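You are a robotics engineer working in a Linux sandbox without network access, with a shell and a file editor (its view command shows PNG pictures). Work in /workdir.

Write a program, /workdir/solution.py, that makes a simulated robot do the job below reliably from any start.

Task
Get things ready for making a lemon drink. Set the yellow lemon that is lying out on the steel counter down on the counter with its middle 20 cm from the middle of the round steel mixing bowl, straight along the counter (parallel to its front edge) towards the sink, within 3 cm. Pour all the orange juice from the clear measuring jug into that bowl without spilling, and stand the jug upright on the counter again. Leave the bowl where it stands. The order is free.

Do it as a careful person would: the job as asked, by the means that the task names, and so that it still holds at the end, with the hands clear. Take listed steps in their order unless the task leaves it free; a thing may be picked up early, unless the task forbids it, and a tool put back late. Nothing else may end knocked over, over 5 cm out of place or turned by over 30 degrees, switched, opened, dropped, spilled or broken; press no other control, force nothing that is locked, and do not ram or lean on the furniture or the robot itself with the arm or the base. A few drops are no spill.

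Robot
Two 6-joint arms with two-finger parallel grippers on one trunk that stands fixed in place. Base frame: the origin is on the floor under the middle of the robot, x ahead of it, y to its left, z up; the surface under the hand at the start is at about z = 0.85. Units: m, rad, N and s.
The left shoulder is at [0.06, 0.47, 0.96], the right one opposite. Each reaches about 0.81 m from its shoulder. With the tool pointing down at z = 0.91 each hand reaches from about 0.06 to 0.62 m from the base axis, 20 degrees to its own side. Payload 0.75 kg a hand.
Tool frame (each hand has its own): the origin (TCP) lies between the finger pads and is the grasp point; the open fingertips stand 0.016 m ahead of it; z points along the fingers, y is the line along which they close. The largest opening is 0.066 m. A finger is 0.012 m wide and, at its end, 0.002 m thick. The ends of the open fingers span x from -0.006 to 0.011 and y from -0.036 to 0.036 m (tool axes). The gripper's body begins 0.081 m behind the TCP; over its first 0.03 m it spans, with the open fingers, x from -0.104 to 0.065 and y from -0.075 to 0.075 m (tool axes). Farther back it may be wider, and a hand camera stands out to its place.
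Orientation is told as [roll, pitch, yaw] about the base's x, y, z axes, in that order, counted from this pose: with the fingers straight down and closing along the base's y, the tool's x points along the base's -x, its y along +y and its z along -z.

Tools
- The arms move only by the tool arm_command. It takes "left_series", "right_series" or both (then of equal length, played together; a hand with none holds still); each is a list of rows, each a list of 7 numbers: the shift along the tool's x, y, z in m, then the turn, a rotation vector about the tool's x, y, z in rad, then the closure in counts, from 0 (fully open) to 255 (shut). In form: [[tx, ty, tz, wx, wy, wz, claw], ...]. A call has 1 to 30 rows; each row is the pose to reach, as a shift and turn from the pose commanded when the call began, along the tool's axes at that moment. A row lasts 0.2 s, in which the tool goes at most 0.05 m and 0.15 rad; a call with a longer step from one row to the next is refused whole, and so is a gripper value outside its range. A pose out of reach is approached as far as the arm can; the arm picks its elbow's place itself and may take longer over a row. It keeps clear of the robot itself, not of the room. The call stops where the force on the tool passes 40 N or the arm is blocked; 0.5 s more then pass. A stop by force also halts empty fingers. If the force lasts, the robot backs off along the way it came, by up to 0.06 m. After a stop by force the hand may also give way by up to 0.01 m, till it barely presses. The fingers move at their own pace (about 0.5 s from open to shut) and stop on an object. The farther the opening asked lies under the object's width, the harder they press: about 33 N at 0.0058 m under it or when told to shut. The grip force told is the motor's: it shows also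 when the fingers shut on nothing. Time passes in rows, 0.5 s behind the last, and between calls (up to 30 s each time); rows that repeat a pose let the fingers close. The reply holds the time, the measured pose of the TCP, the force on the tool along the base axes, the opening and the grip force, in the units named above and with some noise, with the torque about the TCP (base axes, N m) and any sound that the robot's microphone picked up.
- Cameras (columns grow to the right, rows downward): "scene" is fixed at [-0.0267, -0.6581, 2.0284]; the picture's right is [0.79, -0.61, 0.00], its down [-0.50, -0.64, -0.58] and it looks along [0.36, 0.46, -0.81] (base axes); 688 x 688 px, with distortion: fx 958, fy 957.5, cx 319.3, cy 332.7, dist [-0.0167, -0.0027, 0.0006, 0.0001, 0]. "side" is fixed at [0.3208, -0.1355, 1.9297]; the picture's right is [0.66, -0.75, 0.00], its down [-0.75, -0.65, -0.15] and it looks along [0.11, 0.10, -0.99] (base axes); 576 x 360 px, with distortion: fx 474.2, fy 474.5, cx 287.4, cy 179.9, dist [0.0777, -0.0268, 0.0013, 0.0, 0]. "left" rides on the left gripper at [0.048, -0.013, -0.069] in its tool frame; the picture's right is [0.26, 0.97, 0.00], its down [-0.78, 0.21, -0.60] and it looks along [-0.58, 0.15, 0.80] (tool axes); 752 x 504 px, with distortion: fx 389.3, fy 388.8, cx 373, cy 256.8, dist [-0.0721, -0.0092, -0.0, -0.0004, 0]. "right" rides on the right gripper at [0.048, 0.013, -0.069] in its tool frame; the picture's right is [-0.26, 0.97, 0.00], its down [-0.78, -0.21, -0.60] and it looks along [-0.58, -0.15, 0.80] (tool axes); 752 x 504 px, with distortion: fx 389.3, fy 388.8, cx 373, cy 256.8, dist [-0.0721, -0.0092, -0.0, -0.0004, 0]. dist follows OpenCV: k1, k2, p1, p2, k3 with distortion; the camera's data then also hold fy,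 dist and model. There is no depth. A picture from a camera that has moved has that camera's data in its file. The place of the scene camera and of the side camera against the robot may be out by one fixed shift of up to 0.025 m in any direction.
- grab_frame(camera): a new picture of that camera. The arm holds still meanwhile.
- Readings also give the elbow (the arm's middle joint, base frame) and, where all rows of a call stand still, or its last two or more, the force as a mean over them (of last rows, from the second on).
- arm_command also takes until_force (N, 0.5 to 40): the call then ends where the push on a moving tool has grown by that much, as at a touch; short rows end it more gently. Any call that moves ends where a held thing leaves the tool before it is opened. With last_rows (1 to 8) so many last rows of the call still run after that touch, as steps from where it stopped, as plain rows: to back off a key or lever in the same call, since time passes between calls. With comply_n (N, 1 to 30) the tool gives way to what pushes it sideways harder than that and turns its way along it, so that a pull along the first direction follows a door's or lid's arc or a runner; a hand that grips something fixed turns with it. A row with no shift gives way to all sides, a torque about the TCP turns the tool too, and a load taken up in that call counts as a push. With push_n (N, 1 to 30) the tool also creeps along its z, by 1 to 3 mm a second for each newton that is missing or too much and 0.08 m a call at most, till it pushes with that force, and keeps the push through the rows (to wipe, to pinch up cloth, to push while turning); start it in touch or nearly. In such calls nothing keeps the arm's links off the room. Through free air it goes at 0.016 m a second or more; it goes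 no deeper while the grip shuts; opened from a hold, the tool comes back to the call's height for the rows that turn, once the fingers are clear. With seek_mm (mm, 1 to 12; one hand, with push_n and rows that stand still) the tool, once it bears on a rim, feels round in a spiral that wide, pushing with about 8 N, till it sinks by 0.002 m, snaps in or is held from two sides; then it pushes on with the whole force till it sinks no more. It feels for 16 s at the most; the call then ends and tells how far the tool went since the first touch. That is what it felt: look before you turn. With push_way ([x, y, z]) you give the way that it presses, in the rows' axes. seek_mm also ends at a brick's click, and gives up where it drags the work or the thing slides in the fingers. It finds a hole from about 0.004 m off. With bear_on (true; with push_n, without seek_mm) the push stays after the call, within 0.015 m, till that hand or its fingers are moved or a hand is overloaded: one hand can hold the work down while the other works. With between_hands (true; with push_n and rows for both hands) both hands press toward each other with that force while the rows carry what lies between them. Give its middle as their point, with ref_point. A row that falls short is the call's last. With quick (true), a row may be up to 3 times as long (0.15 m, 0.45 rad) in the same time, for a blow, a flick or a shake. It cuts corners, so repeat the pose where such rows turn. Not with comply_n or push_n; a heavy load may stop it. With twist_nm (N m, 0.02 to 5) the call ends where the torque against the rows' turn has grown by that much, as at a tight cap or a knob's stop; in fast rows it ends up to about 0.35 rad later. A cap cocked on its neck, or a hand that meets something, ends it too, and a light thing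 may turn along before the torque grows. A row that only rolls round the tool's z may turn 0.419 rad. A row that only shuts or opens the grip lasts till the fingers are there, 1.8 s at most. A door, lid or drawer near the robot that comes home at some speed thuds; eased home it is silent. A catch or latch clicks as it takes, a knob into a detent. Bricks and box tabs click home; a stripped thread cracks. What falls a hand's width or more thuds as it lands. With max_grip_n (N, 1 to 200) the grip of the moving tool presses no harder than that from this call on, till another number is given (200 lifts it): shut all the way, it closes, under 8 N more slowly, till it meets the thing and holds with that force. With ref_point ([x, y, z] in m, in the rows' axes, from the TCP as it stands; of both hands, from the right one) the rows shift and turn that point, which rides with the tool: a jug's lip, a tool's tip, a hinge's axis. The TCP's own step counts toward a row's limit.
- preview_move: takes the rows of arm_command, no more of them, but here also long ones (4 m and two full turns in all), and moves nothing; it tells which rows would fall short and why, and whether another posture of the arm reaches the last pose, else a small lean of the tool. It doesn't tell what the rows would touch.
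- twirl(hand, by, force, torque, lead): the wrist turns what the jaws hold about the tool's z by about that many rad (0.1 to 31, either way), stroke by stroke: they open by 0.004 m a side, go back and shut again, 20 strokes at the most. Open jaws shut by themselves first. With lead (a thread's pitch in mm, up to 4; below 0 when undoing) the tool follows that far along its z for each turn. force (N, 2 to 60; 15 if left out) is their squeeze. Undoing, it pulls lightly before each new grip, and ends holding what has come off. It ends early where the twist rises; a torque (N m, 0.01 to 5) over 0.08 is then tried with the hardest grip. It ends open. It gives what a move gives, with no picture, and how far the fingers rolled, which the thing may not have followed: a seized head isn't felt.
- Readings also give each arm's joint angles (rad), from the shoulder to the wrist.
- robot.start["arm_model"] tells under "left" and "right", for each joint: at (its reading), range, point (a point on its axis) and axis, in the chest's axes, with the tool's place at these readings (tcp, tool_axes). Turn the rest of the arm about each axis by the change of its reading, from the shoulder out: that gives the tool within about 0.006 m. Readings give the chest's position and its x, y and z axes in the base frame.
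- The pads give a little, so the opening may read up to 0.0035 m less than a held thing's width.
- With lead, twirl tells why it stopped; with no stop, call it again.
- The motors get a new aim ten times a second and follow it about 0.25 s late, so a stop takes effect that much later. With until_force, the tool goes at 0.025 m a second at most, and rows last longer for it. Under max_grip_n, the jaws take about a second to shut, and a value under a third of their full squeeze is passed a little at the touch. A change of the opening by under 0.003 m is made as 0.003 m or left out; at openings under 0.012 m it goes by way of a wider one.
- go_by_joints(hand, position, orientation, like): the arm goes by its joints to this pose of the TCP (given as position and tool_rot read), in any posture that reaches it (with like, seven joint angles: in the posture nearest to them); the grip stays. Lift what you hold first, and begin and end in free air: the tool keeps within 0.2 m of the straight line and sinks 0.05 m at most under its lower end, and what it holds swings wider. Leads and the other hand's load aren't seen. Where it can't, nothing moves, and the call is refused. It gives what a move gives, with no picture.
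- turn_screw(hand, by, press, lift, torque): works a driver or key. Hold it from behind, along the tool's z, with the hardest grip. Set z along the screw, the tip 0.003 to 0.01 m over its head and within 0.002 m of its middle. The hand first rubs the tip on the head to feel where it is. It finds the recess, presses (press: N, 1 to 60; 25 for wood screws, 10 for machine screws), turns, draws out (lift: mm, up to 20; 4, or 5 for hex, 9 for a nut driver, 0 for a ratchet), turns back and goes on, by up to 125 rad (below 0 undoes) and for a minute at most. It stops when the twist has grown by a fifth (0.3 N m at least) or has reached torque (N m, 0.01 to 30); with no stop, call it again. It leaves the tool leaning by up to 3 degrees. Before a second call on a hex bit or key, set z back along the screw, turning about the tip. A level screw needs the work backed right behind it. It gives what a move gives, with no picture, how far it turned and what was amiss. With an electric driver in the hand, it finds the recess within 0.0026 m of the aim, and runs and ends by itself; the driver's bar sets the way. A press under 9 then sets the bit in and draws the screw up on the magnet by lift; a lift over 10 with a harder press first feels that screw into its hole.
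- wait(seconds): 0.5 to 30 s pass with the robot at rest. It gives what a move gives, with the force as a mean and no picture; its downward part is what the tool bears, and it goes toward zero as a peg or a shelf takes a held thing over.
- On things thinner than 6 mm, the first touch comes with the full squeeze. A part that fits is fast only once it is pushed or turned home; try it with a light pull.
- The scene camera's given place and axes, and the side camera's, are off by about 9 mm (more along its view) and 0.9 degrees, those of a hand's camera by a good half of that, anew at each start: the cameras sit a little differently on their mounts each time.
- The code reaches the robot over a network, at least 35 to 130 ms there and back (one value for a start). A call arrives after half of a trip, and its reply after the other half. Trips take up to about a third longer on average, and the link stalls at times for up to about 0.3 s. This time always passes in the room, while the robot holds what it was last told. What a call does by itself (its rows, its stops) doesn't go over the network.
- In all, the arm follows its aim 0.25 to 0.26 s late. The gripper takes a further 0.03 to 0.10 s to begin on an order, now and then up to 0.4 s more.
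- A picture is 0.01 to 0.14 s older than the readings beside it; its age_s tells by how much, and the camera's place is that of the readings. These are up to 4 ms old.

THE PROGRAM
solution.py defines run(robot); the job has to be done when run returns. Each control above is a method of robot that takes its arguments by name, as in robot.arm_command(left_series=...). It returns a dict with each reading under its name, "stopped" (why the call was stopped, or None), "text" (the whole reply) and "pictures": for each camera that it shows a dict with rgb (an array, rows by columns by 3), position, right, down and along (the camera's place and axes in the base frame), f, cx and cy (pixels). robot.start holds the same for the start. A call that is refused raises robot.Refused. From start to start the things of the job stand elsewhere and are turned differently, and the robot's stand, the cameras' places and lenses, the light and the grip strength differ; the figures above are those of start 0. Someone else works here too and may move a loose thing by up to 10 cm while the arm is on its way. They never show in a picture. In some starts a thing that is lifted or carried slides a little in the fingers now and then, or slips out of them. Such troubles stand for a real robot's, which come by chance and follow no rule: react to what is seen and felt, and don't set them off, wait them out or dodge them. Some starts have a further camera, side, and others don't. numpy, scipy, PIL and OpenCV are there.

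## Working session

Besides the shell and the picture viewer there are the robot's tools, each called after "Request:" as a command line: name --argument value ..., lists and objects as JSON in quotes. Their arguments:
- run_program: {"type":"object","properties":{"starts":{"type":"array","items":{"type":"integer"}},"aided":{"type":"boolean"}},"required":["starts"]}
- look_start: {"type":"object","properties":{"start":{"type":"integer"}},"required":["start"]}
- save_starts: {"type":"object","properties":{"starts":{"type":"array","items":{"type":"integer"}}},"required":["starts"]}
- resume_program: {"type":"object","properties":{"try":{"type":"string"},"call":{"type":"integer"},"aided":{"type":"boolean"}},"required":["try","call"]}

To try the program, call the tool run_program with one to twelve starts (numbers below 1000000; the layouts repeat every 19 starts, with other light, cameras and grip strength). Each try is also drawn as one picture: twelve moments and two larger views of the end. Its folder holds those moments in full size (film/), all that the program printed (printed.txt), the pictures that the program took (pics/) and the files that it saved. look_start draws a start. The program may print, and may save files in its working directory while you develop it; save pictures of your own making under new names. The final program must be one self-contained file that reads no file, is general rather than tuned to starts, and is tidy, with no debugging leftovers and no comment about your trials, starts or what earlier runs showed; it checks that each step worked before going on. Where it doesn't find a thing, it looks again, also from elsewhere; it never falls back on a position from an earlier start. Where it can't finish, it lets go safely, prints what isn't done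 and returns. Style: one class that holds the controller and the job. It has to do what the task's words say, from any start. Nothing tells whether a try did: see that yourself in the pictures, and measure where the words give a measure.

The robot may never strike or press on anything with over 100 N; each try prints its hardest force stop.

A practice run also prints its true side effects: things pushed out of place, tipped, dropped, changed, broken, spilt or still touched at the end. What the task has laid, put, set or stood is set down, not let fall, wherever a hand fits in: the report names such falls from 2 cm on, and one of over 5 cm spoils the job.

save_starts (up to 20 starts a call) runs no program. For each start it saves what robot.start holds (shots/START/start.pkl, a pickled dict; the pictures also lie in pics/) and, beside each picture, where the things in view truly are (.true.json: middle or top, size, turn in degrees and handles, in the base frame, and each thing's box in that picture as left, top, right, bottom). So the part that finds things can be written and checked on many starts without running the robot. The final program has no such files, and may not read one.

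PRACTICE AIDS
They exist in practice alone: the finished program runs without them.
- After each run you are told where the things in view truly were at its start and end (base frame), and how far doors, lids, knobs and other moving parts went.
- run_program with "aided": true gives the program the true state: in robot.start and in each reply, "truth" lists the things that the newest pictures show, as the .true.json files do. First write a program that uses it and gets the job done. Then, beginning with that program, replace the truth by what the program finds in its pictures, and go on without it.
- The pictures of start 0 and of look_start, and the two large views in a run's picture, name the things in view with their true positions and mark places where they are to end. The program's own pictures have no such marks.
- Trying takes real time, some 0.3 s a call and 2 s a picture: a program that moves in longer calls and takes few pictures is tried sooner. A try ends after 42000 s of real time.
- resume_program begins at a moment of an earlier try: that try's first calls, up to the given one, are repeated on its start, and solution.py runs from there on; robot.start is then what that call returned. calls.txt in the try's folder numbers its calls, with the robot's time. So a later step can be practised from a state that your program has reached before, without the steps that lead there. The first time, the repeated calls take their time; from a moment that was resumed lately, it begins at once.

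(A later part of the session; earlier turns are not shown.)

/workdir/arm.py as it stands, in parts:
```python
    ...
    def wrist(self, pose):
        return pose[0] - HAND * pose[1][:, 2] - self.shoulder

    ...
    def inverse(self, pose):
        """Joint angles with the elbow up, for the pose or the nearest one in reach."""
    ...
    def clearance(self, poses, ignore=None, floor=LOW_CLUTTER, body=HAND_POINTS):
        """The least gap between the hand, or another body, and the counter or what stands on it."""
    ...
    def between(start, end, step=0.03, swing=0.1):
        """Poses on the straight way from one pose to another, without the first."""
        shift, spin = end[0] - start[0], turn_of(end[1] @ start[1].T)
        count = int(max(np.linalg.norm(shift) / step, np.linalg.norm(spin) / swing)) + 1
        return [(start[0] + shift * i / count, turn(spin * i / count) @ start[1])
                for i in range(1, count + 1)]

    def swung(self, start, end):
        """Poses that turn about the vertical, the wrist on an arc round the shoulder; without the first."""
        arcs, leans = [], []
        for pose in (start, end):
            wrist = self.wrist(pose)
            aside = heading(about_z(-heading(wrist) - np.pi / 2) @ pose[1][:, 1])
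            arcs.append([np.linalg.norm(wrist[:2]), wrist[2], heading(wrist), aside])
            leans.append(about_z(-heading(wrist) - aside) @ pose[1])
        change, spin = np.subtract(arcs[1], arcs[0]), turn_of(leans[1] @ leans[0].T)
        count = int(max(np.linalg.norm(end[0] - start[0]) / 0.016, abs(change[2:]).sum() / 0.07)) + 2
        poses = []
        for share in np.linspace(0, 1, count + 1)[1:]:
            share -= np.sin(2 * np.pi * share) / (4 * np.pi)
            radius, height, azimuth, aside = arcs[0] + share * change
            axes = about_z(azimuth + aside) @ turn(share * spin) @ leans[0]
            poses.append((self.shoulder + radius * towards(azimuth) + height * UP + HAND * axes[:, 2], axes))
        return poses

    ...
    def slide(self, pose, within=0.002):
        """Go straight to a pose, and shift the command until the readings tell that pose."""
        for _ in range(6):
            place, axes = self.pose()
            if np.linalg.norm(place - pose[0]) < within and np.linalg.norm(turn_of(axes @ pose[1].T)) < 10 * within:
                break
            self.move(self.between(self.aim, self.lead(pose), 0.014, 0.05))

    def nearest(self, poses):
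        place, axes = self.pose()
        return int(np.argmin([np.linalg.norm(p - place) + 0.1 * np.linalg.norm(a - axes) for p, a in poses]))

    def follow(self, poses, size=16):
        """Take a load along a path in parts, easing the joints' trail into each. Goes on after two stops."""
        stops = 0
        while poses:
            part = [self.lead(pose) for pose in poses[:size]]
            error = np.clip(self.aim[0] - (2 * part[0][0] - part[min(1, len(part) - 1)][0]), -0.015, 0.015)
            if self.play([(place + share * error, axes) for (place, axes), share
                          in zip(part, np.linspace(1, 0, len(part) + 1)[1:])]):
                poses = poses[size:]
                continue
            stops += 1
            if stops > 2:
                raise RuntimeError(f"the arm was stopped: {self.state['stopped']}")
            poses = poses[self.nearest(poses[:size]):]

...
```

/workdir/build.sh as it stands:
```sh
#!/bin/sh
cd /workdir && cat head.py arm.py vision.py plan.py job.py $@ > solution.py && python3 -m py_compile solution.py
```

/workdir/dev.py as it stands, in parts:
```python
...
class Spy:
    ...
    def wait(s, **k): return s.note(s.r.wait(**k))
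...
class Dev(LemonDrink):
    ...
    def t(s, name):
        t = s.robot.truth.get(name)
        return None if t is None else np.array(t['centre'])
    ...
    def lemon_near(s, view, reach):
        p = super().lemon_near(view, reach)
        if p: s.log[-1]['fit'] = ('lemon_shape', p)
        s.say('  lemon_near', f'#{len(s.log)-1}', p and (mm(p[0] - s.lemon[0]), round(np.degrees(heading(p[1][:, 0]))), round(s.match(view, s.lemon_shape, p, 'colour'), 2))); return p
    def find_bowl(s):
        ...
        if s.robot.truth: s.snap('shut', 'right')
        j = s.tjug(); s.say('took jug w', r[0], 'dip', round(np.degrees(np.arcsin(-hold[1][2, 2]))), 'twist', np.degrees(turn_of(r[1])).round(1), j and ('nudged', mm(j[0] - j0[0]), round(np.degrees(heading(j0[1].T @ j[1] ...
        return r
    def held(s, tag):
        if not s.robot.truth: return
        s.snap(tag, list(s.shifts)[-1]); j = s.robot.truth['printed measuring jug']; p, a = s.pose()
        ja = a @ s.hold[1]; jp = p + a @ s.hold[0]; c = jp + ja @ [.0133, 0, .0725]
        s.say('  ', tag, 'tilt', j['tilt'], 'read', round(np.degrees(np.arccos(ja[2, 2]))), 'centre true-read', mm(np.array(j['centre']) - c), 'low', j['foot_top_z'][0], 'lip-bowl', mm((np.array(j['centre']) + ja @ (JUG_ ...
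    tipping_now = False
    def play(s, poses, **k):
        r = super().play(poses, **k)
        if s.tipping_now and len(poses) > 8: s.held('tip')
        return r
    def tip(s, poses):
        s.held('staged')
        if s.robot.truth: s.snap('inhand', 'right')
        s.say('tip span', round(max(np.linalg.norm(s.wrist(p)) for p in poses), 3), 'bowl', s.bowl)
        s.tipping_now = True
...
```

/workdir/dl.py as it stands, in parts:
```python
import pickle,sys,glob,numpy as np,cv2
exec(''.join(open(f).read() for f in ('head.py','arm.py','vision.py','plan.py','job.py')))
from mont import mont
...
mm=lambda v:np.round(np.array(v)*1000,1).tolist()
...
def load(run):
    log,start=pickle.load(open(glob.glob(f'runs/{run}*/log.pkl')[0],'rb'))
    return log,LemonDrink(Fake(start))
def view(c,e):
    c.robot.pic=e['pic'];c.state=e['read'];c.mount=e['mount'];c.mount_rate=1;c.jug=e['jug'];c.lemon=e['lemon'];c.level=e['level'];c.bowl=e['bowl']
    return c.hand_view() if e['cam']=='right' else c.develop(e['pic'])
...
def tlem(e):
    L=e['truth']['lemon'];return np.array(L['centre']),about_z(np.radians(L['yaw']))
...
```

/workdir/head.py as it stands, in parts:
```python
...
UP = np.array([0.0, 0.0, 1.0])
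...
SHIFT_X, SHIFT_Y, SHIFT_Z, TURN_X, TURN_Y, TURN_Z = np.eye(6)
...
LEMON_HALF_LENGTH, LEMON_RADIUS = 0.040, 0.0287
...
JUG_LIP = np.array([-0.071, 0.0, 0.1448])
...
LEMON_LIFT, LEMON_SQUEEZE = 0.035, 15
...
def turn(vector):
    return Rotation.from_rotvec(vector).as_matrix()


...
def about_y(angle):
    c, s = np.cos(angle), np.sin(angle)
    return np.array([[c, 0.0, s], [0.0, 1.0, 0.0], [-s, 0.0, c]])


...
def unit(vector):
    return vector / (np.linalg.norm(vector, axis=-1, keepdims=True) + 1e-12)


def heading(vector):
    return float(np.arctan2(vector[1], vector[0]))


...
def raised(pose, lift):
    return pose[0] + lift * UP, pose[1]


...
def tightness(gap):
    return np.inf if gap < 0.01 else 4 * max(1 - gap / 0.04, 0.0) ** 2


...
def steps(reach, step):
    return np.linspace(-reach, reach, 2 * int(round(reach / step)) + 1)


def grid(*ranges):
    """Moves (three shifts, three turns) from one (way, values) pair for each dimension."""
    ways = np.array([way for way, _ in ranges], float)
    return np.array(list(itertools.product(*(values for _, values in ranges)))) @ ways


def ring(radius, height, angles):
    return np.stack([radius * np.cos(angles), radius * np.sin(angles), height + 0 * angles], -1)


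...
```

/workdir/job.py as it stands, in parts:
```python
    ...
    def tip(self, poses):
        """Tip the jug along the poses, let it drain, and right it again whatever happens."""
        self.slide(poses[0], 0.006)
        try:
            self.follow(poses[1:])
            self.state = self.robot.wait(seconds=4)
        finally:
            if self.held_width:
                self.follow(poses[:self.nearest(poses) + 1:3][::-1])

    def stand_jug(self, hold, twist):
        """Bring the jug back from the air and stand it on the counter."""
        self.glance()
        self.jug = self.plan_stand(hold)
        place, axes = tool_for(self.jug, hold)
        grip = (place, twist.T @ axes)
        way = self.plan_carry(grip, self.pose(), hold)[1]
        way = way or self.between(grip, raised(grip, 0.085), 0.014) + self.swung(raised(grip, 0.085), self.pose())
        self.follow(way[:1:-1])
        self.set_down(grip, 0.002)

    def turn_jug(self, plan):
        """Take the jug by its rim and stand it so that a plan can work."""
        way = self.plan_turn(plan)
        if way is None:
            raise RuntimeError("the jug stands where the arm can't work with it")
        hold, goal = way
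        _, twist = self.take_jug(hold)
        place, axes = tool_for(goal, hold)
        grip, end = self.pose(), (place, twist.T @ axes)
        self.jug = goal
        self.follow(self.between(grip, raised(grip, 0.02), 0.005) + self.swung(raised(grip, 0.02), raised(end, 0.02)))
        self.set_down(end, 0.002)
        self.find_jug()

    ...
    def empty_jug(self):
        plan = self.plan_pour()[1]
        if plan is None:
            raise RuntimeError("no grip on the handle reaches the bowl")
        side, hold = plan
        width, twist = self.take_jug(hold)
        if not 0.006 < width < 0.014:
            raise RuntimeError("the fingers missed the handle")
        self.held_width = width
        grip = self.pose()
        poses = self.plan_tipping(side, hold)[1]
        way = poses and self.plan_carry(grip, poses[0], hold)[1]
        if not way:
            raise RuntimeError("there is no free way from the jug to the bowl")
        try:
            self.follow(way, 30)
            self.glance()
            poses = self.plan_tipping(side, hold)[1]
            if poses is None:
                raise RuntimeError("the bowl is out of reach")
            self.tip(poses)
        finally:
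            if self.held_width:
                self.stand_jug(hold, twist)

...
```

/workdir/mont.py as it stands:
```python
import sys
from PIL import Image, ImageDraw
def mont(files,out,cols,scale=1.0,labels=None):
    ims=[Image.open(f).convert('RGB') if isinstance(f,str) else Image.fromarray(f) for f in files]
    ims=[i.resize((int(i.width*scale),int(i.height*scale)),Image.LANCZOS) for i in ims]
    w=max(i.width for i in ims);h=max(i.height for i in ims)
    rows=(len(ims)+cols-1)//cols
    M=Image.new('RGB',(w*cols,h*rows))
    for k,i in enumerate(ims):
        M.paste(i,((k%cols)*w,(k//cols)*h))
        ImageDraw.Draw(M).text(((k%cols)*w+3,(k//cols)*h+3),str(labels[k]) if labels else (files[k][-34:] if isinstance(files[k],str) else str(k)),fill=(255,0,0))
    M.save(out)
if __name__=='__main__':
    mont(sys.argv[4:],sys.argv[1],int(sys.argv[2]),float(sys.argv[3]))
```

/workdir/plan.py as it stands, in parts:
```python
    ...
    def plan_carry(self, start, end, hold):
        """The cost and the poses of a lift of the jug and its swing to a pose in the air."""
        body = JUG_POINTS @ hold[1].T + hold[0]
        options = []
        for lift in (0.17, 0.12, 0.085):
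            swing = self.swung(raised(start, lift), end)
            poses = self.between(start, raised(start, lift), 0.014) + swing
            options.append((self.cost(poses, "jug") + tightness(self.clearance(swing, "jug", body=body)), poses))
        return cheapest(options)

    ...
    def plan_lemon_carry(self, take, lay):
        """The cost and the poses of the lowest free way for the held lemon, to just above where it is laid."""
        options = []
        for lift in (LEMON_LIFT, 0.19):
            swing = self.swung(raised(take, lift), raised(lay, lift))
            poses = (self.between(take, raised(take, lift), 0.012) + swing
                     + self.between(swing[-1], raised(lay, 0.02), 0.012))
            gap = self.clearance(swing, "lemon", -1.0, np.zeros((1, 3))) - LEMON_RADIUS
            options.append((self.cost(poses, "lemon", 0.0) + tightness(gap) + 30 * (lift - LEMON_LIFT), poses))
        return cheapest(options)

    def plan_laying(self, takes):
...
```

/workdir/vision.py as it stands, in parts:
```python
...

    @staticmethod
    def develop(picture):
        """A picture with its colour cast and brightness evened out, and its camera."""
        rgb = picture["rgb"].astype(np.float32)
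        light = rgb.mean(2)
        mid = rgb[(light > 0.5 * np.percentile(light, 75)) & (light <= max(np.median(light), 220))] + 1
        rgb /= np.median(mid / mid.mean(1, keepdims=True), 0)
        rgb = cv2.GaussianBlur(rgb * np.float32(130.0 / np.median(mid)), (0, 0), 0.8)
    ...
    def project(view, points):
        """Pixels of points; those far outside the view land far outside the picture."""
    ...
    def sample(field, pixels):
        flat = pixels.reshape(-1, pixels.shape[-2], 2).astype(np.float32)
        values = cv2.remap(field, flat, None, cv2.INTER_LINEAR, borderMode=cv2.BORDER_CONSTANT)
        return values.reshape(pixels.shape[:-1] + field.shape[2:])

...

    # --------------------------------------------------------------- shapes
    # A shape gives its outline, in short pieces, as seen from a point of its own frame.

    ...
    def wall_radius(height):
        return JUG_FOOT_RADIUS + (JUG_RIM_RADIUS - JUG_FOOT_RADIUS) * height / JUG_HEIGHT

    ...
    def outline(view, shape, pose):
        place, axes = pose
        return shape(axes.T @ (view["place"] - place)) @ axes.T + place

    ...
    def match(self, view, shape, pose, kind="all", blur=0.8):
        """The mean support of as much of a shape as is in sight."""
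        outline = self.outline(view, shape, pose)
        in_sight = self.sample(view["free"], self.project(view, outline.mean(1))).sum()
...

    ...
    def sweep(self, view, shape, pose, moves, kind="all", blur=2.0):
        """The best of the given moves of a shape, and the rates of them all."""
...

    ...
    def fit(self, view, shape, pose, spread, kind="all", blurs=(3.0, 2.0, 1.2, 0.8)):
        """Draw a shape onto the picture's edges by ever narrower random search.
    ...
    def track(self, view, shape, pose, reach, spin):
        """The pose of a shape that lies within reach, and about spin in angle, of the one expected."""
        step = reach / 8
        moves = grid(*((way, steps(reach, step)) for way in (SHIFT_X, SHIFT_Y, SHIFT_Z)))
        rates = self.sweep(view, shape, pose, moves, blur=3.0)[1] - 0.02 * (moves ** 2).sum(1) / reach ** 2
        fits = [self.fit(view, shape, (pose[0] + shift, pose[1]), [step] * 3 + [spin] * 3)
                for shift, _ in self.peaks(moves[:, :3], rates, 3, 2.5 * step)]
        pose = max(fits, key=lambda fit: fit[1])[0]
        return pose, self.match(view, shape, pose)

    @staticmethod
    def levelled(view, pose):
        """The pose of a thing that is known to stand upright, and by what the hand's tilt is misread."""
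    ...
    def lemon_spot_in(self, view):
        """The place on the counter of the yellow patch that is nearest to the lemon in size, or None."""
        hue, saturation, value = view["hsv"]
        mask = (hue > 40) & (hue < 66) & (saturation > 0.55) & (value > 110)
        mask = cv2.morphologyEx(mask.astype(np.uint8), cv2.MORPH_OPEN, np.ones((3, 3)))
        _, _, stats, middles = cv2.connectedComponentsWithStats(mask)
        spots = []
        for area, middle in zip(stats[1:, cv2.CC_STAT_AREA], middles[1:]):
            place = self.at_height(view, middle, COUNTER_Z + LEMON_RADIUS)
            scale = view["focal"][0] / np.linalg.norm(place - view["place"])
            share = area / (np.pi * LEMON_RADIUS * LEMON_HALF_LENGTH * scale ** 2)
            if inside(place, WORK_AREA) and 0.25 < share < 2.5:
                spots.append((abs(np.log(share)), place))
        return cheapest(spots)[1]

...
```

View /workdir/v/show.png

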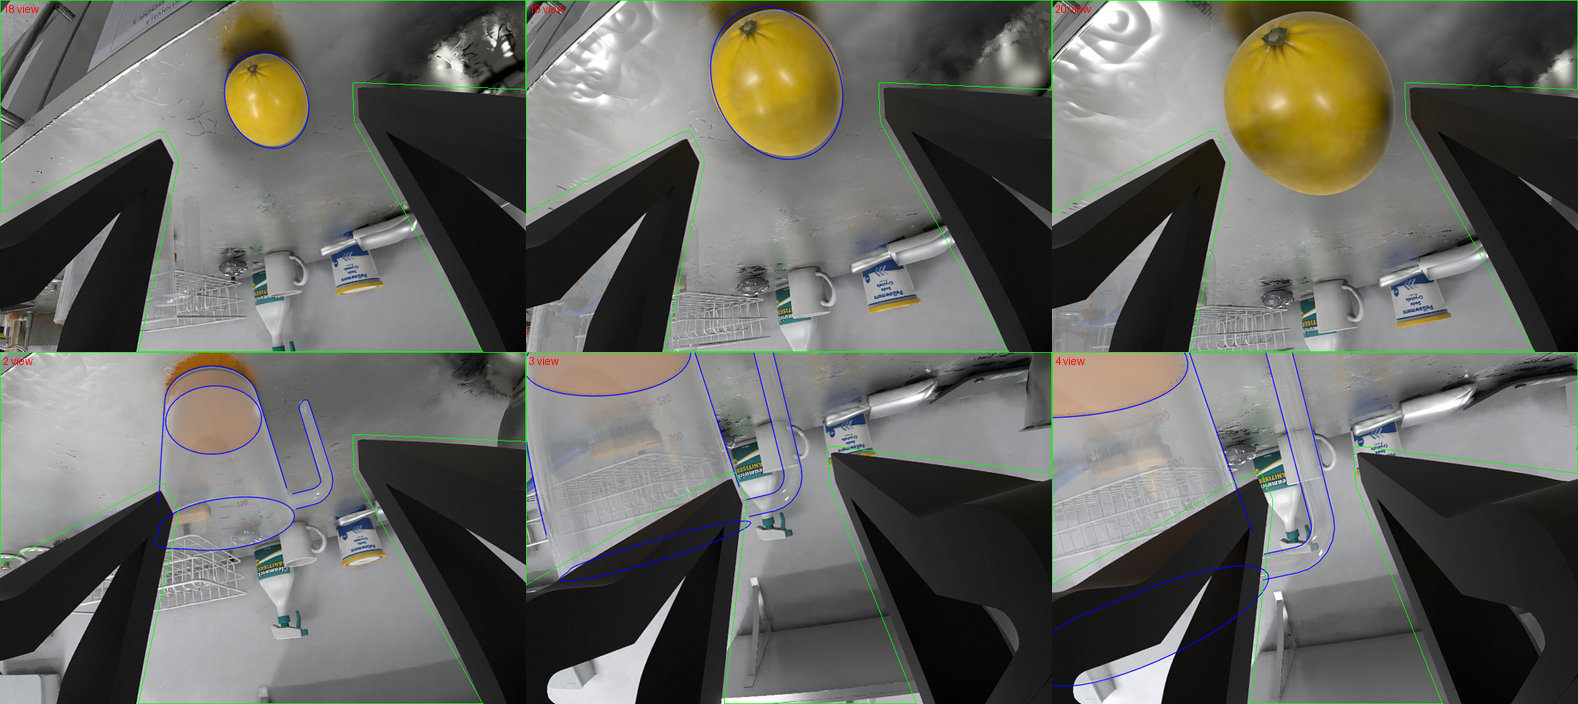

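```bash
cd /workdir && python3 - <<'E'
s=open('vision.py').read()
s=s.replace('''        pose = max(fits, key=lambda fit: fit[1])[0]
        if self.match(view, self.lemon_shape, pose, "colour") < 0.3:
            return None
''','''        pose = max(fits, key=lambda fit: fit[1])[0]
        within = self.project(view, (self.outline(view, self.lemon_shape, pose)[:, 0] + pose[0]) / 2)
        if self.match(view, self.lemon_shape, pose) < 0.25 or self.sample(self.yellow(view, 50), within).mean() < 0.6:
            return None
''')
s=s.replace('''        hue, saturation, value = view["hsv"]
        mask = (hue > 40) & (hue < 66) & (saturation > 0.55) & (value > 110)
        mask = cv2.morphologyEx(mask.astype(np.uint8), cv2.MORPH_OPEN, np.ones((3, 3)))
''','''        mask = cv2.morphologyEx(self.yellow(view, 110), cv2.MORPH_OPEN, np.ones((3, 3)))
''')
s=s.replace('''    # --------------------------------------------------------------- shapes
''','''    @staticmethod
    def yellow(view, darkest):
        hue, saturation, value = view["hsv"]
        return ((hue > 40) & (hue < 66) & (saturation > 0.55) & (value > darkest)).astype(np.uint8)

    # --------------------------------------------------------------- shapes
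''')
open('vision.py','w').write(s)
E
cat > t6.py <<'E'
from dl import *
log,c=load('009')
for i in (18,19,20,21,22,23,27,28,29):
    e=log[i];v=view(c,e)
    place,axes=c.lemon;reach=.012 if i%3==2 else .036
    moves = grid(*((way, steps(reach, reach / 8)) for way in (SHIFT_X, SHIFT_Y, SHIFT_Z)))
    for pitch in (-0.23, 0.0, 0.23):
        pose, _ = c.sweep(v, c.lemon_shape, (place, axes @ about_y(pitch)), moves, "colour", 3.0)
        pose,r=c.fit(v, c.lemon_shape, pose, [0.003] * 3 + [0.1, 0.1, 0.2])
        within = c.project(v, (c.outline(v, c.lemon_shape, pose)[:, 0] + pose[0]) / 2)
        print(i,pitch,round(r,2),round(c.match(v,c.lemon_shape,pose),2),round(c.match(v,c.lemon_shape,pose,'colour'),2),c.sample(c.yellow(v,50),within).mean().round(2),mm(pose[0]-tlem(e)[0]),np.degrees(np.arcsin(pose[1][2,0])).round(),np.degrees(heading(pose[1][:,0])).round())
E
python3 t6.py
```

```text
18 -0.23 0.61 0.6 0.5 1.0 [0.7, -1.6, 0.9] 11.0 176.0
18 0.0 0.58 0.58 0.46 1.0 [4.6, -3.3, -2.7] 7.0 178.0
18 0.23 0.52 0.52 0.41 1.0 [12.6, -7.1, -9.9] -1.0 -176.0
19 -0.23 0.56 0.56 0.38 0.93 [0.5, -1.9, -0.4] 13.0 176.0
19 0.0 0.56 0.56 0.38 0.93 [0.9, -2.1, -0.8] 12.0 176.0
19 0.23 0.55 0.54 0.37 0.92 [3.4, -3.7, -3.4] 7.0 179.0
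20 -0.23 0.55 0.55 0.18 0.93 [-0.5, -1.0, -1.4] 17.0 176.0
20 0.0 0.53 0.52 0.22 0.93 [1.5, -1.7, -2.4] 12.0 180.0
20 0.23 0.49 0.48 0.29 0.92 [9.5, -6.8, -7.9] -5.0 -171.0
21 -0.23 0.61 0.61 0.5 0.99 [0.7, -1.9, 0.6] 11.0 176.0
21 0.0 0.58 0.58 0.47 1.0 [4.7, -3.7, -3.1] 7.0 179.0
21 0.23 0.58 0.57 0.46 1.0 [4.9, -3.8, -3.4] 6.0 178.0
22 -0.23 0.56 0.55 0.39 0.92 [0.6, -1.9, -0.9] 13.0 177.0
22 0.0 0.55 0.54 0.39 0.92 [2.6, -2.9, -2.8] 9.0 179.0
22 0.23 0.54 0.54 0.39 0.92 [2.8, -3.1, -3.1] 8.0 179.0
23 -0.23 0.55 0.55 0.18 0.92 [-0.9, -0.9, -1.3] 17.0 175.0
23 0.0 0.51 0.48 0.25 0.92 [2.1, -1.9, -2.7] 9.0 -178.0
23 0.23 0.48 0.49 0.29 0.92 [8.2, -5.9, -7.3] -2.0 -172.0
27 -0.23 0.61 0.61 0.5 0.96 [0.7, -1.6, 1.0] 11.0 176.0
27 0.0 0.59 0.58 0.47 1.0 [4.5, -3.2, -2.4] 7.0 178.0
27 0.23 0.54 0.53 0.43 1.0 [10.0, -5.9, -7.4] 2.0 -178.0
28 -0.23 0.54 0.54 0.39 0.93 [-0.1, -1.7, -0.4] 14.0 176.0
28 0.0 0.55 0.55 0.39 0.92 [1.9, -2.6, -2.4] 10.0 179.0
28 0.23 0.55 0.54 0.39 0.93 [2.0, -2.7, -2.5] 9.0 179.0
29 -0.23 0.55 0.54 0.18 0.92 [-1.0, -0.9, -1.2] 18.0 175.0
29 0.0 0.53 0.52 0.19 0.93 [0.8, -1.3, -1.7] 9.0 167.0
29 0.23 0.49 0.49 0.28 0.9 [8.2, -6.0, -7.0] -2.0 -172.0
```

```bash
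cd /workdir && cat > t7.py <<'E'
from dl import *
log,c=load('009')
for i,e in enumerate(log[:18]):
    if e['tag'] in('tip','staged','shut','down'):
        c.state=e['read']
        print(i,e['tag'],e['truth']['printed measuring jug'])
        q=np.delete(e['read']['right_joint angles'],2)
        print('    span aim',np.linalg.norm(c.wrist(e['aim'])).round(3),'read',np.linalg.norm(c.wrist(c.pose())).round(3),'joint trail',np.degrees(c.inverse(e['aim'])-q).round(1),'q',np.degrees(q).round(0))
E
python3 t7.py; sed -n 1,80p runs/009_start5/calls.txt | cut -c1-200
```

```text
5 shut {'name': 'printed measuring jug', 'centre': [0.383, -0.195, 0.922], 'size': [0.173, 0.12, 0.145], 'yaw': 84.0, 'tilt': 0, 'foot_top_z': [0.85, 0.995], 'handles': [[0.391, -0.115, 0.93]]}
    span aim 0.4 read 0.398 joint trail [-0.2 -0.1 -0.3 -0.1 -0.5  0.5] q [ 68.  21. 109. -82.  60. 120.]
6 staged {'name': 'printed measuring jug', 'centre': [0.275, 0.086, 1.059], 'size': [0.173, 0.12, 0.145], 'yaw': -175.0, 'tilt': 10, 'foot_top_z': [0.969, 1.149], 'handles': [[0.198, 0.079, 1.08]]}
    span aim 0.459 read 0.457 joint trail [-0.1 -2.9 -0.7  1.4  0.3 -1.8] q [ 67.  10.  93.  59.  30. -68.]
8 tip {'name': 'printed measuring jug', 'centre': [0.305, 0.207, 1.116], 'size': [0.173, 0.12, 0.145], 'yaw': -163.0, 'tilt': 50, 'foot_top_z': [0.989, 1.243], 'handles': [[0.253, 0.188, 1.175]]}
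    span aim 0.574 read 0.572 joint trail [-0.4 -0.6 -1.1  1.7  0.3 -0.4] q [ 61.  36.  50.  82.  44. -47.]
9 tip {'name': 'printed measuring jug', 'centre': [0.318, 0.216, 1.106], 'size': [0.173, 0.12, 0.145], 'yaw': -150.0, 'tilt': 68, 'foot_top_z': [0.982, 1.229], 'handles': [[0.286, 0.191, 1.176]]}
    span aim 0.576 read 0.577 joint trail [-0.4 -0.9  0.7  1.9  0.6 -1. ] q [ 59.  42.  47.  99.  46. -45.]
10 tip {'name': 'printed measuring jug', 'centre': [0.328, 0.209, 1.09], 'size': [0.173, 0.12, 0.145], 'yaw': -124.0, 'tilt': 84, 'foot_top_z': [0.979, 1.201], 'handles': [[0.316, 0.178, 1.164]]}
    span aim 0.566 read 0.567 joint trail [-0.2 -0.9  1.1  1.8  0.7 -1. ] q [ 56.  44.  52. 116.  50. -47.]
11 tip {'name': 'printed measuring jug', 'centre': [0.346, 0.202, 1.089], 'size': [0.173, 0.12, 0.145], 'yaw': -90.0, 'tilt': 99, 'foot_top_z': [0.975, 1.203], 'handles': [[0.353, 0.165, 1.16]]}
    span aim 0.565 read 0.564 joint trail [-0.2 -0.7 -0.   1.3  0.7  0.2] q [ 54.  46.  54. 129.  53. -44.]
12 tip {'name': 'printed measuring jug', 'centre': [0.372, 0.192, 1.114], 'size': [0.173, 0.12, 0.145], 'yaw': -66.0, 'tilt': 116, 'foot_top_z': [0.989, 1.239], 'handles': [[0.396, 0.148, 1.177]]}
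    span aim 0.569 read 0.568 joint trail [-0.1 -0.6 -0.4  1.2  0.5  0. ] q [ 52.  48.  52. 140.  53. -36.]
13 tip {'name': 'printed measuring jug', 'centre': [0.328, 0.214, 1.053], 'size': [0.173, 0.12, 0.145], 'yaw': -138.0, 'tilt': 78, 'foot_top_z': [0.939, 1.168], 'handles': [[0.311, 0.19, 1.129]]}
    span aim 0.569 read 0.568 joint trail [ 0.  -3.5 -0.5  0.4  0.2  0.1] q [ 57.  45.  52. 112.  49. -48.]
14 tip {'name': 'printed measuring jug', 'centre': [0.273, 0.083, 1.088], 'size': [0.173, 0.12, 0.145], 'yaw': -177.0, 'tilt': 8, 'foot_top_z': [1.002, 1.174], 'handles': [[0.194, 0.078, 1.104]]}
    span aim 0.457 read 0.46 joint trail [-0.1 -3.2  1.1  0.9 -0.4 -1.5] q [ 68.   8.  92.  59.  30. -68.]
16 down {'name': 'printed measuring jug', 'centre': [0.387, -0.195, 0.923], 'size': [0.173, 0.12, 0.145], 'yaw': 88.0, 'tilt': 0, 'foot_top_z': [0.85, 0.995], 'handles': [[0.39, -0.115, 0.93]]}
    span aim 0.396 read 0.396 joint trail [ 0.2  0.3  0.1  0.3 -0.2  0.8] q [ 68.  21. 109. -83.  59. 120.]
1 6.2 s arm_command
2 6.3 s grab_frame
3 8.1 s grab_frame
4 8.2 s grab_frame
5 12.7 s arm_command
6 12.9 s grab_frame
7 17.5 s arm_command
8 17.7 s grab_frame
9 21.0 s arm_command
10 22.6 s arm_command
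11 23.4 s arm_command
12 23.6 s grab_frame
13 27.0 s arm_command
14 27.9 s arm_command
15 28.0 s grab_frame
16 31.4 s arm_command
17 32.2 s arm_command
18 33.6 s arm_command
19 33.8 s grab_frame
20 40.5 s arm_command
21 43.0 s arm_command
22 43.1 s grab_frame
23 43.3 s grab_frame
24 44.8 s grab_frame
25 44.9 s grab_frame
26 46.0 s arm_command
27 49.8 s arm_command
28 50.0 s grab_frame
29 53.9 s arm_command
30 54.0 s grab_frame
31 57.8 s arm_command
32 58.0 s grab_frame
33 61.8 s arm_command
34 61.9 s grab_frame
35 65.8 s arm_command
36 65.9 s grab_frame
37 68.1 s arm_command
38 72.8 s wait
39 76.6 s arm_command
40 76.7 s grab_frame
41 80.2 s arm_command
42 80.3 s grab_frame
43 80.4 s grab_frame
44 80.6 s grab_frame
45 80.8 s grab_frame
46 86.0 s arm_command
47 89.8 s arm_command
48 91.5 s arm_command
49 92.5 s arm_command
50 94.4 s arm_command
51 94.5 s grab_frame
52 96.0 s arm_command
53 98.0 s arm_command
54 100.3 s arm_command
55 103.3 s arm_command
56 103.5 s grab_frame
57 108.4 s arm_command
58 108.5 s grab_frame
59 108.7 s grab_frame
60 115.9 s arm_command
61 116.0 s grab_frame
62 118.5 s arm_command
63 118.6 s grab_frame
64 120.6 s arm_command
65 121.5 s arm_command
66 121.7 s grab_frame
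67 123.7 s arm_command
68 125.5 s arm_command
69 126.8 s arm_command
70 132.2 s arm_command
71 132.3 s grab_frame
72 132.5 s grab_frame
73 139.8 s arm_command
74 140.7 s arm_command
75 140.8 s grab_frame
76 143.5 s arm_command
77 144.4 s arm_command
78 145.2 s arm_command
79 146.0 s arm_command
80 146.9 s arm_command
```

```bash
cd /workdir && python3 - <<'E'
def sub(f,a,b):
    s=open(f).read(); assert s.count(a)==1,(f,a,s.count(a)); open(f,'w').write(s.replace(a,b))
sub('plan.py','''        """The cost and the poses of a lift of the jug and its swing to a pose in the air."""''','''        """The cost and the poses of the jug's swing from above where it stands to a pose in the air."""''')
sub('plan.py','''            swing = self.swung(raised(start, lift), end)
            poses = self.between(start, raised(start, lift), 0.014) + swing
            options.append((self.cost(poses, "jug") + tightness(self.clearance(swing, "jug", body=body)), poses))
''','''            swing = self.swung(raised(start, lift), end)
            options.append((self.cost([start] + swing, "jug") + tightness(self.clearance(swing, "jug", body=body)), swing))
''')
sub('plan.py','''the lowest free way for the held lemon, to just above where it is laid."""''','''the lowest free swing for the held lemon."""''')
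sub('plan.py','''            poses = (self.between(take, raised(take, lift), 0.012) + swing
                     + self.between(swing[-1], raised(lay, 0.02), 0.012))
            gap = self.clearance(swing, "lemon", -1.0, np.zeros((1, 3))) - LEMON_RADIUS
            options.append((self.cost(poses, "lemon", 0.0) + tightness(gap) + 30 * (lift - LEMON_LIFT), poses))
''','''            gap = self.clearance(swing, "lemon", -1.0, np.zeros((1, 3))) - LEMON_RADIUS
            cost = self.cost([take] + swing + [lay], "lemon", 0.0) + tightness(gap)
            options.append((cost + 30 * (lift - LEMON_LIFT), swing))
''')
sub('arm.py','''the wrist on an arc round the shoulder; without the first."""''','''the wrist on an arc round the shoulder."""''')
sub('arm.py','''np.linspace(0, 1, count + 1)[1:]:
            share -=''','''np.linspace(0, 1, count + 1):
            share -=''')
sub('arm.py','''        """Take a load along a path in parts, easing the joints' trail into each. Goes on after two stops."""
        stops = 0
''','''        """Take a load to the start of a path and along it, easing the joints' trail into each part."""
        self.slide(poses[0], 0.006)
        poses, stops = poses[1:], 0
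''')
sub('job.py','''        self.slide(poses[0], 0.006)
        try:
            self.follow(poses[1:])
            self.state = self.robot.wait(seconds=4)
        finally:
            if self.held_width:
                self.follow(poses[:self.nearest(poses) + 1:3][::-1])
''','''        try:
            self.follow(poses, 8)
            self.state = self.robot.wait(seconds=4)
        finally:
            if self.held_width:
                self.follow([raised(pose, 0.02) for pose in poses[:self.nearest(poses) + 1:3][::-1]], 6)
''')
sub('job.py','''        way = self.plan_carry(grip, self.pose(), hold)[1]
        way = way or self.between(grip, raised(grip, 0.085), 0.014) + self.swung(raised(grip, 0.085), self.pose())
        self.follow(way[:1:-1])
''','''        way = self.plan_carry(grip, self.pose(), hold)[1] or self.swung(raised(grip, 0.12), self.pose())
        self.follow(way[::-1])
''')
sub('job.py','''self.follow(self.between(grip, raised(grip, 0.02), 0.005) + self.swung(raised(grip, 0.02), raised(end, 0.02)))''','''self.follow(self.swung(raised(grip, 0.02), raised(end, 0.02)))''')
s=open('job.py').read().replace('self.follow(way, 30)','self.follow(way)');open('job.py','w').write(s)
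sub('dev.py',"if s.tipping_now and len(poses) > 8: s.held('tip')","if s.tipping_now and len(poses) > 4: s.held('tip')")
sub('dev.py',"""'low', j['foot_top_z'][0], """,""" 'gap', s.gap(j, ja), """)
sub('dev.py',"""    tipping_now = False
    def play""","""    def gap(s, j, ja):
        z = ja[:, 2]; t = np.radians(j['tilt']) - np.arccos(z[2]); ax = unit(np.cross(UP, z)) if z[2] < .99 else -ja[:, 1]
        ja = turn(t * ax) @ ja; o = np.array(j['centre']) - ja @ [.0133, 0, .0725]
        pts = np.vstack([ring(s.wall_radius(h), h, np.arange(0, 6.28, .1)) for h in np.linspace(0, .145, 30)] + [JUG_LIP]) @ ja.T + o
        b = s.t('steel mixing bowl'); r = np.linalg.norm((pts - b)[:, :2], axis=1)
        return mm(np.hypot(r - .129, pts[:, 2] - .975).min()), 'lipz', mm(pts[-1, 2] - .975), 'lip', mm((pts[-1] - b)[:2])
    tipping_now = False
    def play""")
sub('dev.py',"""'lip-bowl', mm((np.array(j['centre']) + ja @ (JUG_LIP - [.0133, 0, .0725]) - s.t('steel mixing bowl'))[:2]), ""","")
sub('dev.py',"round(s.match(view, s.lemon_shape, p, 'colour'), 2)","round(s.match(view, s.lemon_shape, p), 2)")
E
./build.sh dev.py && python3 tp.py 2>&1 | tail -22
```

```text
0 1 2.8 stand ([0, 0, 0], 0.0) lemon 0.2 t 0.6 0.1 {'scene': ([-4, 1], -5), 'side': ([1, 2], -1)}
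1 -1 4.0 stand ([0, 0, 0], -0.0) lemon 0.6 t 0.5 0.2 {'scene': ([-7, -8], -6), 'side': ([0, -4], -3)}
2 -1 1.1 stand ([0, 0, 0], -0.0) lemon 1.3 t 0.1 0.3 {'scene': ([5, -3], 3), 'side': ([1, -2], -8)}
3 1 2.4 stand ([-1, -27, 0], -0.5) lemon 1.3 t 0.3 1.6 {'scene': ([-11, -3], -10), 'side': ([2, 4], 2)}
4 -1 0.7 stand ([0, 0, 0], 0.0) lemon 0.2 t 0.1 0.1 {'scene': ([1, -3], 3), 'side': ([1, -2], -1)}
5 -1 5.2 stand ([0, 0, 0], 0.0) lemon 1.2 t 0.6 0.2 {'scene': ([-2, 5], -4), 'side': ([-7, -2], -2)}
6 -1 4.3 stand ([0, 0, 0], -0.0) lemon 0.6 t 0.6 0.3 {'scene': ([-1, -3], -3), 'side': ([-4, -6], 0)}
7 1 3.8 stand ([0, 0, 0], -0.0) lemon 0.2 t 0.6 0.1 {'scene': ([-3, -12], 0), 'side': ([1, -4], -5)}
8 1 0.7 stand ([0, 0, 0], -0.0) lemon 0.6 t 0.1 0.1 {'scene': ([1, 4], -3), 'side': ([-1, 3], 1)}
9 -1 7.5 stand ([0, 0, 0], 0.5) lemon 1.4 t 0.7 0.2 {'scene': ([-5, -4], 0), 'side': ([-4, -3], -1)}
10 1 5.3 stand ([0, 0, 0], 0.5) lemon 0.2 t 0.5 0.1 {'scene': ([-10, 3], -1), 'side': ([0, 0], -1)}
11 1 2.6 stand ([0, 0, 0], -0.5) lemon 1.4 t 0.3 0.4 {'scene': ([-3, 4], -5), 'side': ([-1, 2], 1)}
12 -1 3.8 stand ([0, 0, 0], -0.0) lemon 1.8 t 0.5 0.3 {'scene': ([2, -1], 5), 'side': ([1, -4], 2)}
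13 1 2.0 stand ([0, 0, 0], -0.5) lemon 1.7 t 0.2 0.3 {'scene': ([8, -7], 2), 'side': ([-1, -3], -5)}
Traceback (most recent call last):
  File "/workdir/tp.py", line 16, in <module>
    layout(s);t=time.time();cost,plan=c.plan_pour();side,hold=plan;tc,poses=c.plan_tipping(side,hold);c.aim=poses[0]
                                                    ^^^^^^^^^
TypeError: cannot unpack non-iterable NoneType object
```

Request:
run_program --starts '[5,9]' --aided true

```text
start 5: the program ran to its end; ended at 178 s after 124 calls; force stops 0; side effects: none; picture: runs/010_start5/film.png
truly, at the start (base frame, m): lemon middle [0.318, 0.014, 0.878], turned 171.0 degrees; steel counter top top [0.625, -0.28, 0.85], turned -90.0 degrees; printed measuring jug middle [0.38, -0.196, 0.922], turned 86.0 degrees; steel mixing bowl middle [0.473, 0.23, 0.912], turned -90.0 degrees; nail brush middle [0.56, -0.35, 0.867], turned -102.0 degrees; dish brush middle [0.57, -0.54, 0.87], turned -86.0 degrees; scouring pad middle [0.6, 0.52, 0.855]
truly, at the end (base frame, m): lemon middle [0.482, 0.033, 0.878], turned -133.0 degrees; steel counter top top [0.625, -0.28, 0.85], turned -90.0 degrees; printed measuring jug middle [0.388, -0.193, 0.922], turned 82.0 degrees; steel mixing bowl middle [0.473, 0.23, 0.912], turned -90.0 degrees; scouring pad middle [0.6, 0.52, 0.855]
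truly, parts that move: fridge power switch turns from -9 (shut) to 9 (open) degrees: 9 at the start, 9 to 9 on the way, 9 at the end; fridge thermostat dial turns from -60 (shut) to 60 (open) degrees: 0 at the start, 0 to 0 on the way, 0 at the end; first fridge door turns from 0 (shut) to 105 (open) degrees: 0 at the start, 0 to 0 on the way, 0 at the end; kitchen scale tare button slides from 0 (shut) to 2 (open) mm: -0 at the start, -0 to -0 on the way, -0 at the end
, -20]) trail [0, -5, 15] F 4 w 0.0095
[60]    tip tilt 65 read 59 centre true-read [-1, 1, 4] gap (60, 'lipz', 89, 'lip', [-50, -21]) trail [0, -4, 11] F 4 w 0.0095
[62]    tip tilt 73 read 67 centre true-read [-1, 0, 4] gap (52, 'lipz', 67, 'lip', [-51, -20]) trail [1, -5, 11] F 6 w 0.0095
[65]    tip tilt 81 read 75 centre true-read [0, 0, 6] gap (48, 'lipz', 50, 'lip', [-50, -19]) trail [1, -5, 10] F 5 w 0.0092
[67]    tip tilt 88 read 83 centre true-read [1, 0, 5] gap (42, 'lipz', 36, 'lip', [-49, -21]) trail [1, -4, 8] F 4 w 0.0092
[70]    tip tilt 97 read 92 centre true-read [2, 0, 6] gap (45, 'lipz', 29, 'lip', [-53, -22]) trail [2, -4, 13] F 25 w 0.0092
[72]    tip tilt 105 read 99 centre true-read [2, 0, 7] gap (53, 'lipz', 35, 'lip', [-51, -19]) trail [1, -5, 14] F 20 w 0.0092
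[74]    tip tilt 113 read 107 centre true-read [2, -1, 7] gap (55, 'lipz', 38, 'lip', [-52, -19]) trail [2, -5, 14] F 29 w 0.0092
[77]    tip tilt 121 read 115 centre true-read [3, -1, 7] gap (60, 'lipz', 45, 'lip', [-51, -20]) trail [3, -4, 9] F 2 w 0.0092
[88]    tip tilt 102 read 97 centre true-read [2, -1, 6] gap (66, 'lipz', 49, 'lip', [-51, -17]) trail [-9, -11, 40] F 18 w 0.0092
[90]    tip tilt 83 read 78 centre true-read [1, 0, 6] gap (53, 'lipz', 53, 'lip', [-48, -18]) trail [-8, -11, 42] F 18 w 0.0092
[92]    tip tilt 65 read 60 centre true-read [0, 1, 6] gap (64, 'lipz', 95, 'lip', [-47, -19]) trail [-7, -12, 45] F 10 w 0.0092
[94]    tip tilt 44 read 39 centre true-read [-1, 0, 4] gap (66, 'lipz', 148, 'lip', [-55, -34]) trail [-6, -12, 35] F 31 w 0.0092
[95]    tip tilt 5 read 1 centre true-read [0, 0, 0] gap (92, 'lipz', 203, 'lip', [-114, -150]) trail [-3, -7, 25] F 18 w 0.0092
[95] stand shift [0, 0, 0] 0
[111]   down printed measuring jug [0.386, -0.194, 0.926] tilt 3 foot 0.848 trail [-1, 1, -1]
[120]   jug_in #26 match 0.48 juice 0.03
[120] jug [ 0.39  -0.203  0.851] 85 level 0.0 ('err', [3, 4, 1], 3)
[125] lemon [0.308 0.021 0.879] miss {'scene': [-157, -11], 'side': [-162, -18]} ('true miss', [-155, -16])
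[125] take lemon bearing -11 dip 65
[132]   lemon_near #27 ([11, -8, 0], 176, 0.34)
[138]   lemon_near #28 ([0, -1, -1], 176, 0.26)
[144]   lemon_near #29 ([-1, 1, -1], 174, 0.25)
[148] took lemon w 0.053 12.8 ('nudged', [0, -1, 1], 'tcp-lemon', [-1, 0, -2])
[164]   down lemon [0.481, 0.032, 0.883] tilt 3 foot 0.852 trail [-2, 2, 1]
[175] lemon [0.48  0.027 0.879] miss {'scene': [1, 0], 'side': [3, -2]} ('true miss', [9, 3])
[178] END fmax 34 cpu 25

start 9: the program ran to its end; ended at 156 s after 107 calls; force stops 0; side effects: none; picture: runs/010_start9/film.png
truly, at the start (base frame, m): lemon middle [0.436, -0.022, 0.878], turned -126.0 degrees; steel counter top top [0.675, -0.33, 0.85], turned -90.0 degrees; printed measuring jug middle [0.552, -0.202, 0.922], turned 60.0 degrees; steel mixing bowl middle [0.537, 0.207, 0.912], turned -90.0 degrees; nail brush middle [0.618, -0.4, 0.867], turned -102.0 degrees
truly, at the end (base frame, m): lemon middle [0.547, 0.01, 0.878], turned -149.0 degrees; steel counter top top [0.675, -0.33, 0.85], turned -90.0 degrees; printed measuring jug middle [0.553, -0.201, 0.922], turned 90.0 degrees; steel mixing bowl middle [0.537, 0.207, 0.912], turned -90.0 degrees
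truly, parts that move: kitchen scale tare button slides from 0 (shut) to 2 (open) mm: -0 at the start, -0 to -0 on the way, -0 at the end; sanitiser bottle trigger turns from 0 (shut) to 20 (open) degrees: -0 at the start, -0 to -0 on the way, -0 at the end; fridge power switch turns from -9 (shut) to 9 (open) degrees: 9 at the start, 9 to 9 on the way, 9 at the end; fridge thermostat dial turns from -60 (shut) to 60 (open) degrees: 0 at the start, 0 to 0 on the way, 0 at the end; first fridge door turns from 0 (shut) to 105 (open) degrees: 0 at the start, 0 to 0 on the way, 0 at the end
il [1, -5, 14] F 13 w 0.0086
[54]    tip tilt 67 read 60 centre true-read [1, -4, 5] gap (57, 'lipz', 81, 'lip', [-52, -25]) trail [0, -5, 15] F 5 w 0.0085
[57]    tip tilt 74 read 68 centre true-read [3, -5, 6] gap (56, 'lipz', 68, 'lip', [-54, -26]) trail [1, -5, 14] F 7 w 0.0085
[59]    tip tilt 82 read 75 centre true-read [3, -6, 7] gap (54, 'lipz', 55, 'lip', [-54, -28]) trail [2, -4, 7] F 8 w 0.0084
[61]    tip tilt 90 read 83 centre true-read [5, -7, 8] gap (44, 'lipz', 36, 'lip', [-53, -27]) trail [2, -3, 6] F 7 w 0.0083
[64]    tip tilt 98 read 92 centre true-read [5, -7, 9] gap (44, 'lipz', 29, 'lip', [-55, -27]) trail [2, -4, 12] F 22 w 0.0082
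[66]    tip tilt 105 read 100 centre true-read [7, -8, 9] gap (52, 'lipz', 38, 'lip', [-52, -28]) trail [2, -5, 13] F 32 w 0.0082
[68]    tip tilt 113 read 107 centre true-read [7, -9, 9] gap (55, 'lipz', 42, 'lip', [-51, -28]) trail [1, -5, 11] F 16 w 0.0082
[70]    tip tilt 121 read 116 centre true-read [8, -10, 9] gap (59, 'lipz', 48, 'lip', [-51, -29]) trail [2, -5, 5] F 6 w 0.0082
[81]    tip tilt 102 read 97 centre true-read [7, -8, 8] gap (64, 'lipz', 51, 'lip', [-49, -27]) trail [-9, -11, 38] F 32 w 0.0082
[83]    tip tilt 83 read 79 centre true-read [6, -7, 7] gap (56, 'lipz', 56, 'lip', [-49, -28]) trail [-8, -11, 40] F 17 w 0.0082
[84]    tip tilt 65 read 60 centre true-read [3, -7, 6] gap (65, 'lipz', 96, 'lip', [-49, -26]) trail [-8, -12, 44] F 10 w 0.0082
[86]    tip tilt 43 read 39 centre true-read [2, -7, 2] gap (67, 'lipz', 151, 'lip', [-59, -44]) trail [-6, -12, 33] F 33 w 0.0082
[88]    tip tilt 5 read 0 centre true-read [3, -7, -2] gap (98, 'lipz', 202, 'lip', [-124, -151]) trail [-3, -8, 23] F 20 w 0.0082
[88] stand shift [0, 0, 0] 29
[102]   down printed measuring jug [0.551, -0.201, 0.925] tilt 2 foot 0.849 trail [-2, -1, -5]
[110]   jug_in #26 match 0.50 juice 0.01
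[110] jug [ 0.557 -0.212  0.852] 92 level 0.0 ('err', [4, 2, 2], 2)
[116] lemon [ 0.427 -0.016  0.879] miss {'scene': [-106, -33], 'side': [-106, -32]} ('true miss', [-101, -29])
[116] take lemon bearing 53 dip 55
[122]   lemon_near #27 ([5, -6, -4], 58, 0.42)
[126]   lemon_near #28 ([-1, 0, 1], 57, 0.34)
[129]   lemon_near #29 ([-1, 1, 0], 58, 0.32)
[133] took lemon w 0.0526 15.2 ('nudged', [0, 2, 1], 'tcp-lemon', [-7, 0, -2])
[142]   down lemon [0.544, 0.008, 0.879] tilt 7 foot 0.846 trail [-1, -1, -6]
[153] lemon [0.542 0.016 0.879] miss {'scene': [7, 4], 'side': [5, 1]} ('true miss', [10, 3])
[156] END fmax 33 cpu 26
```

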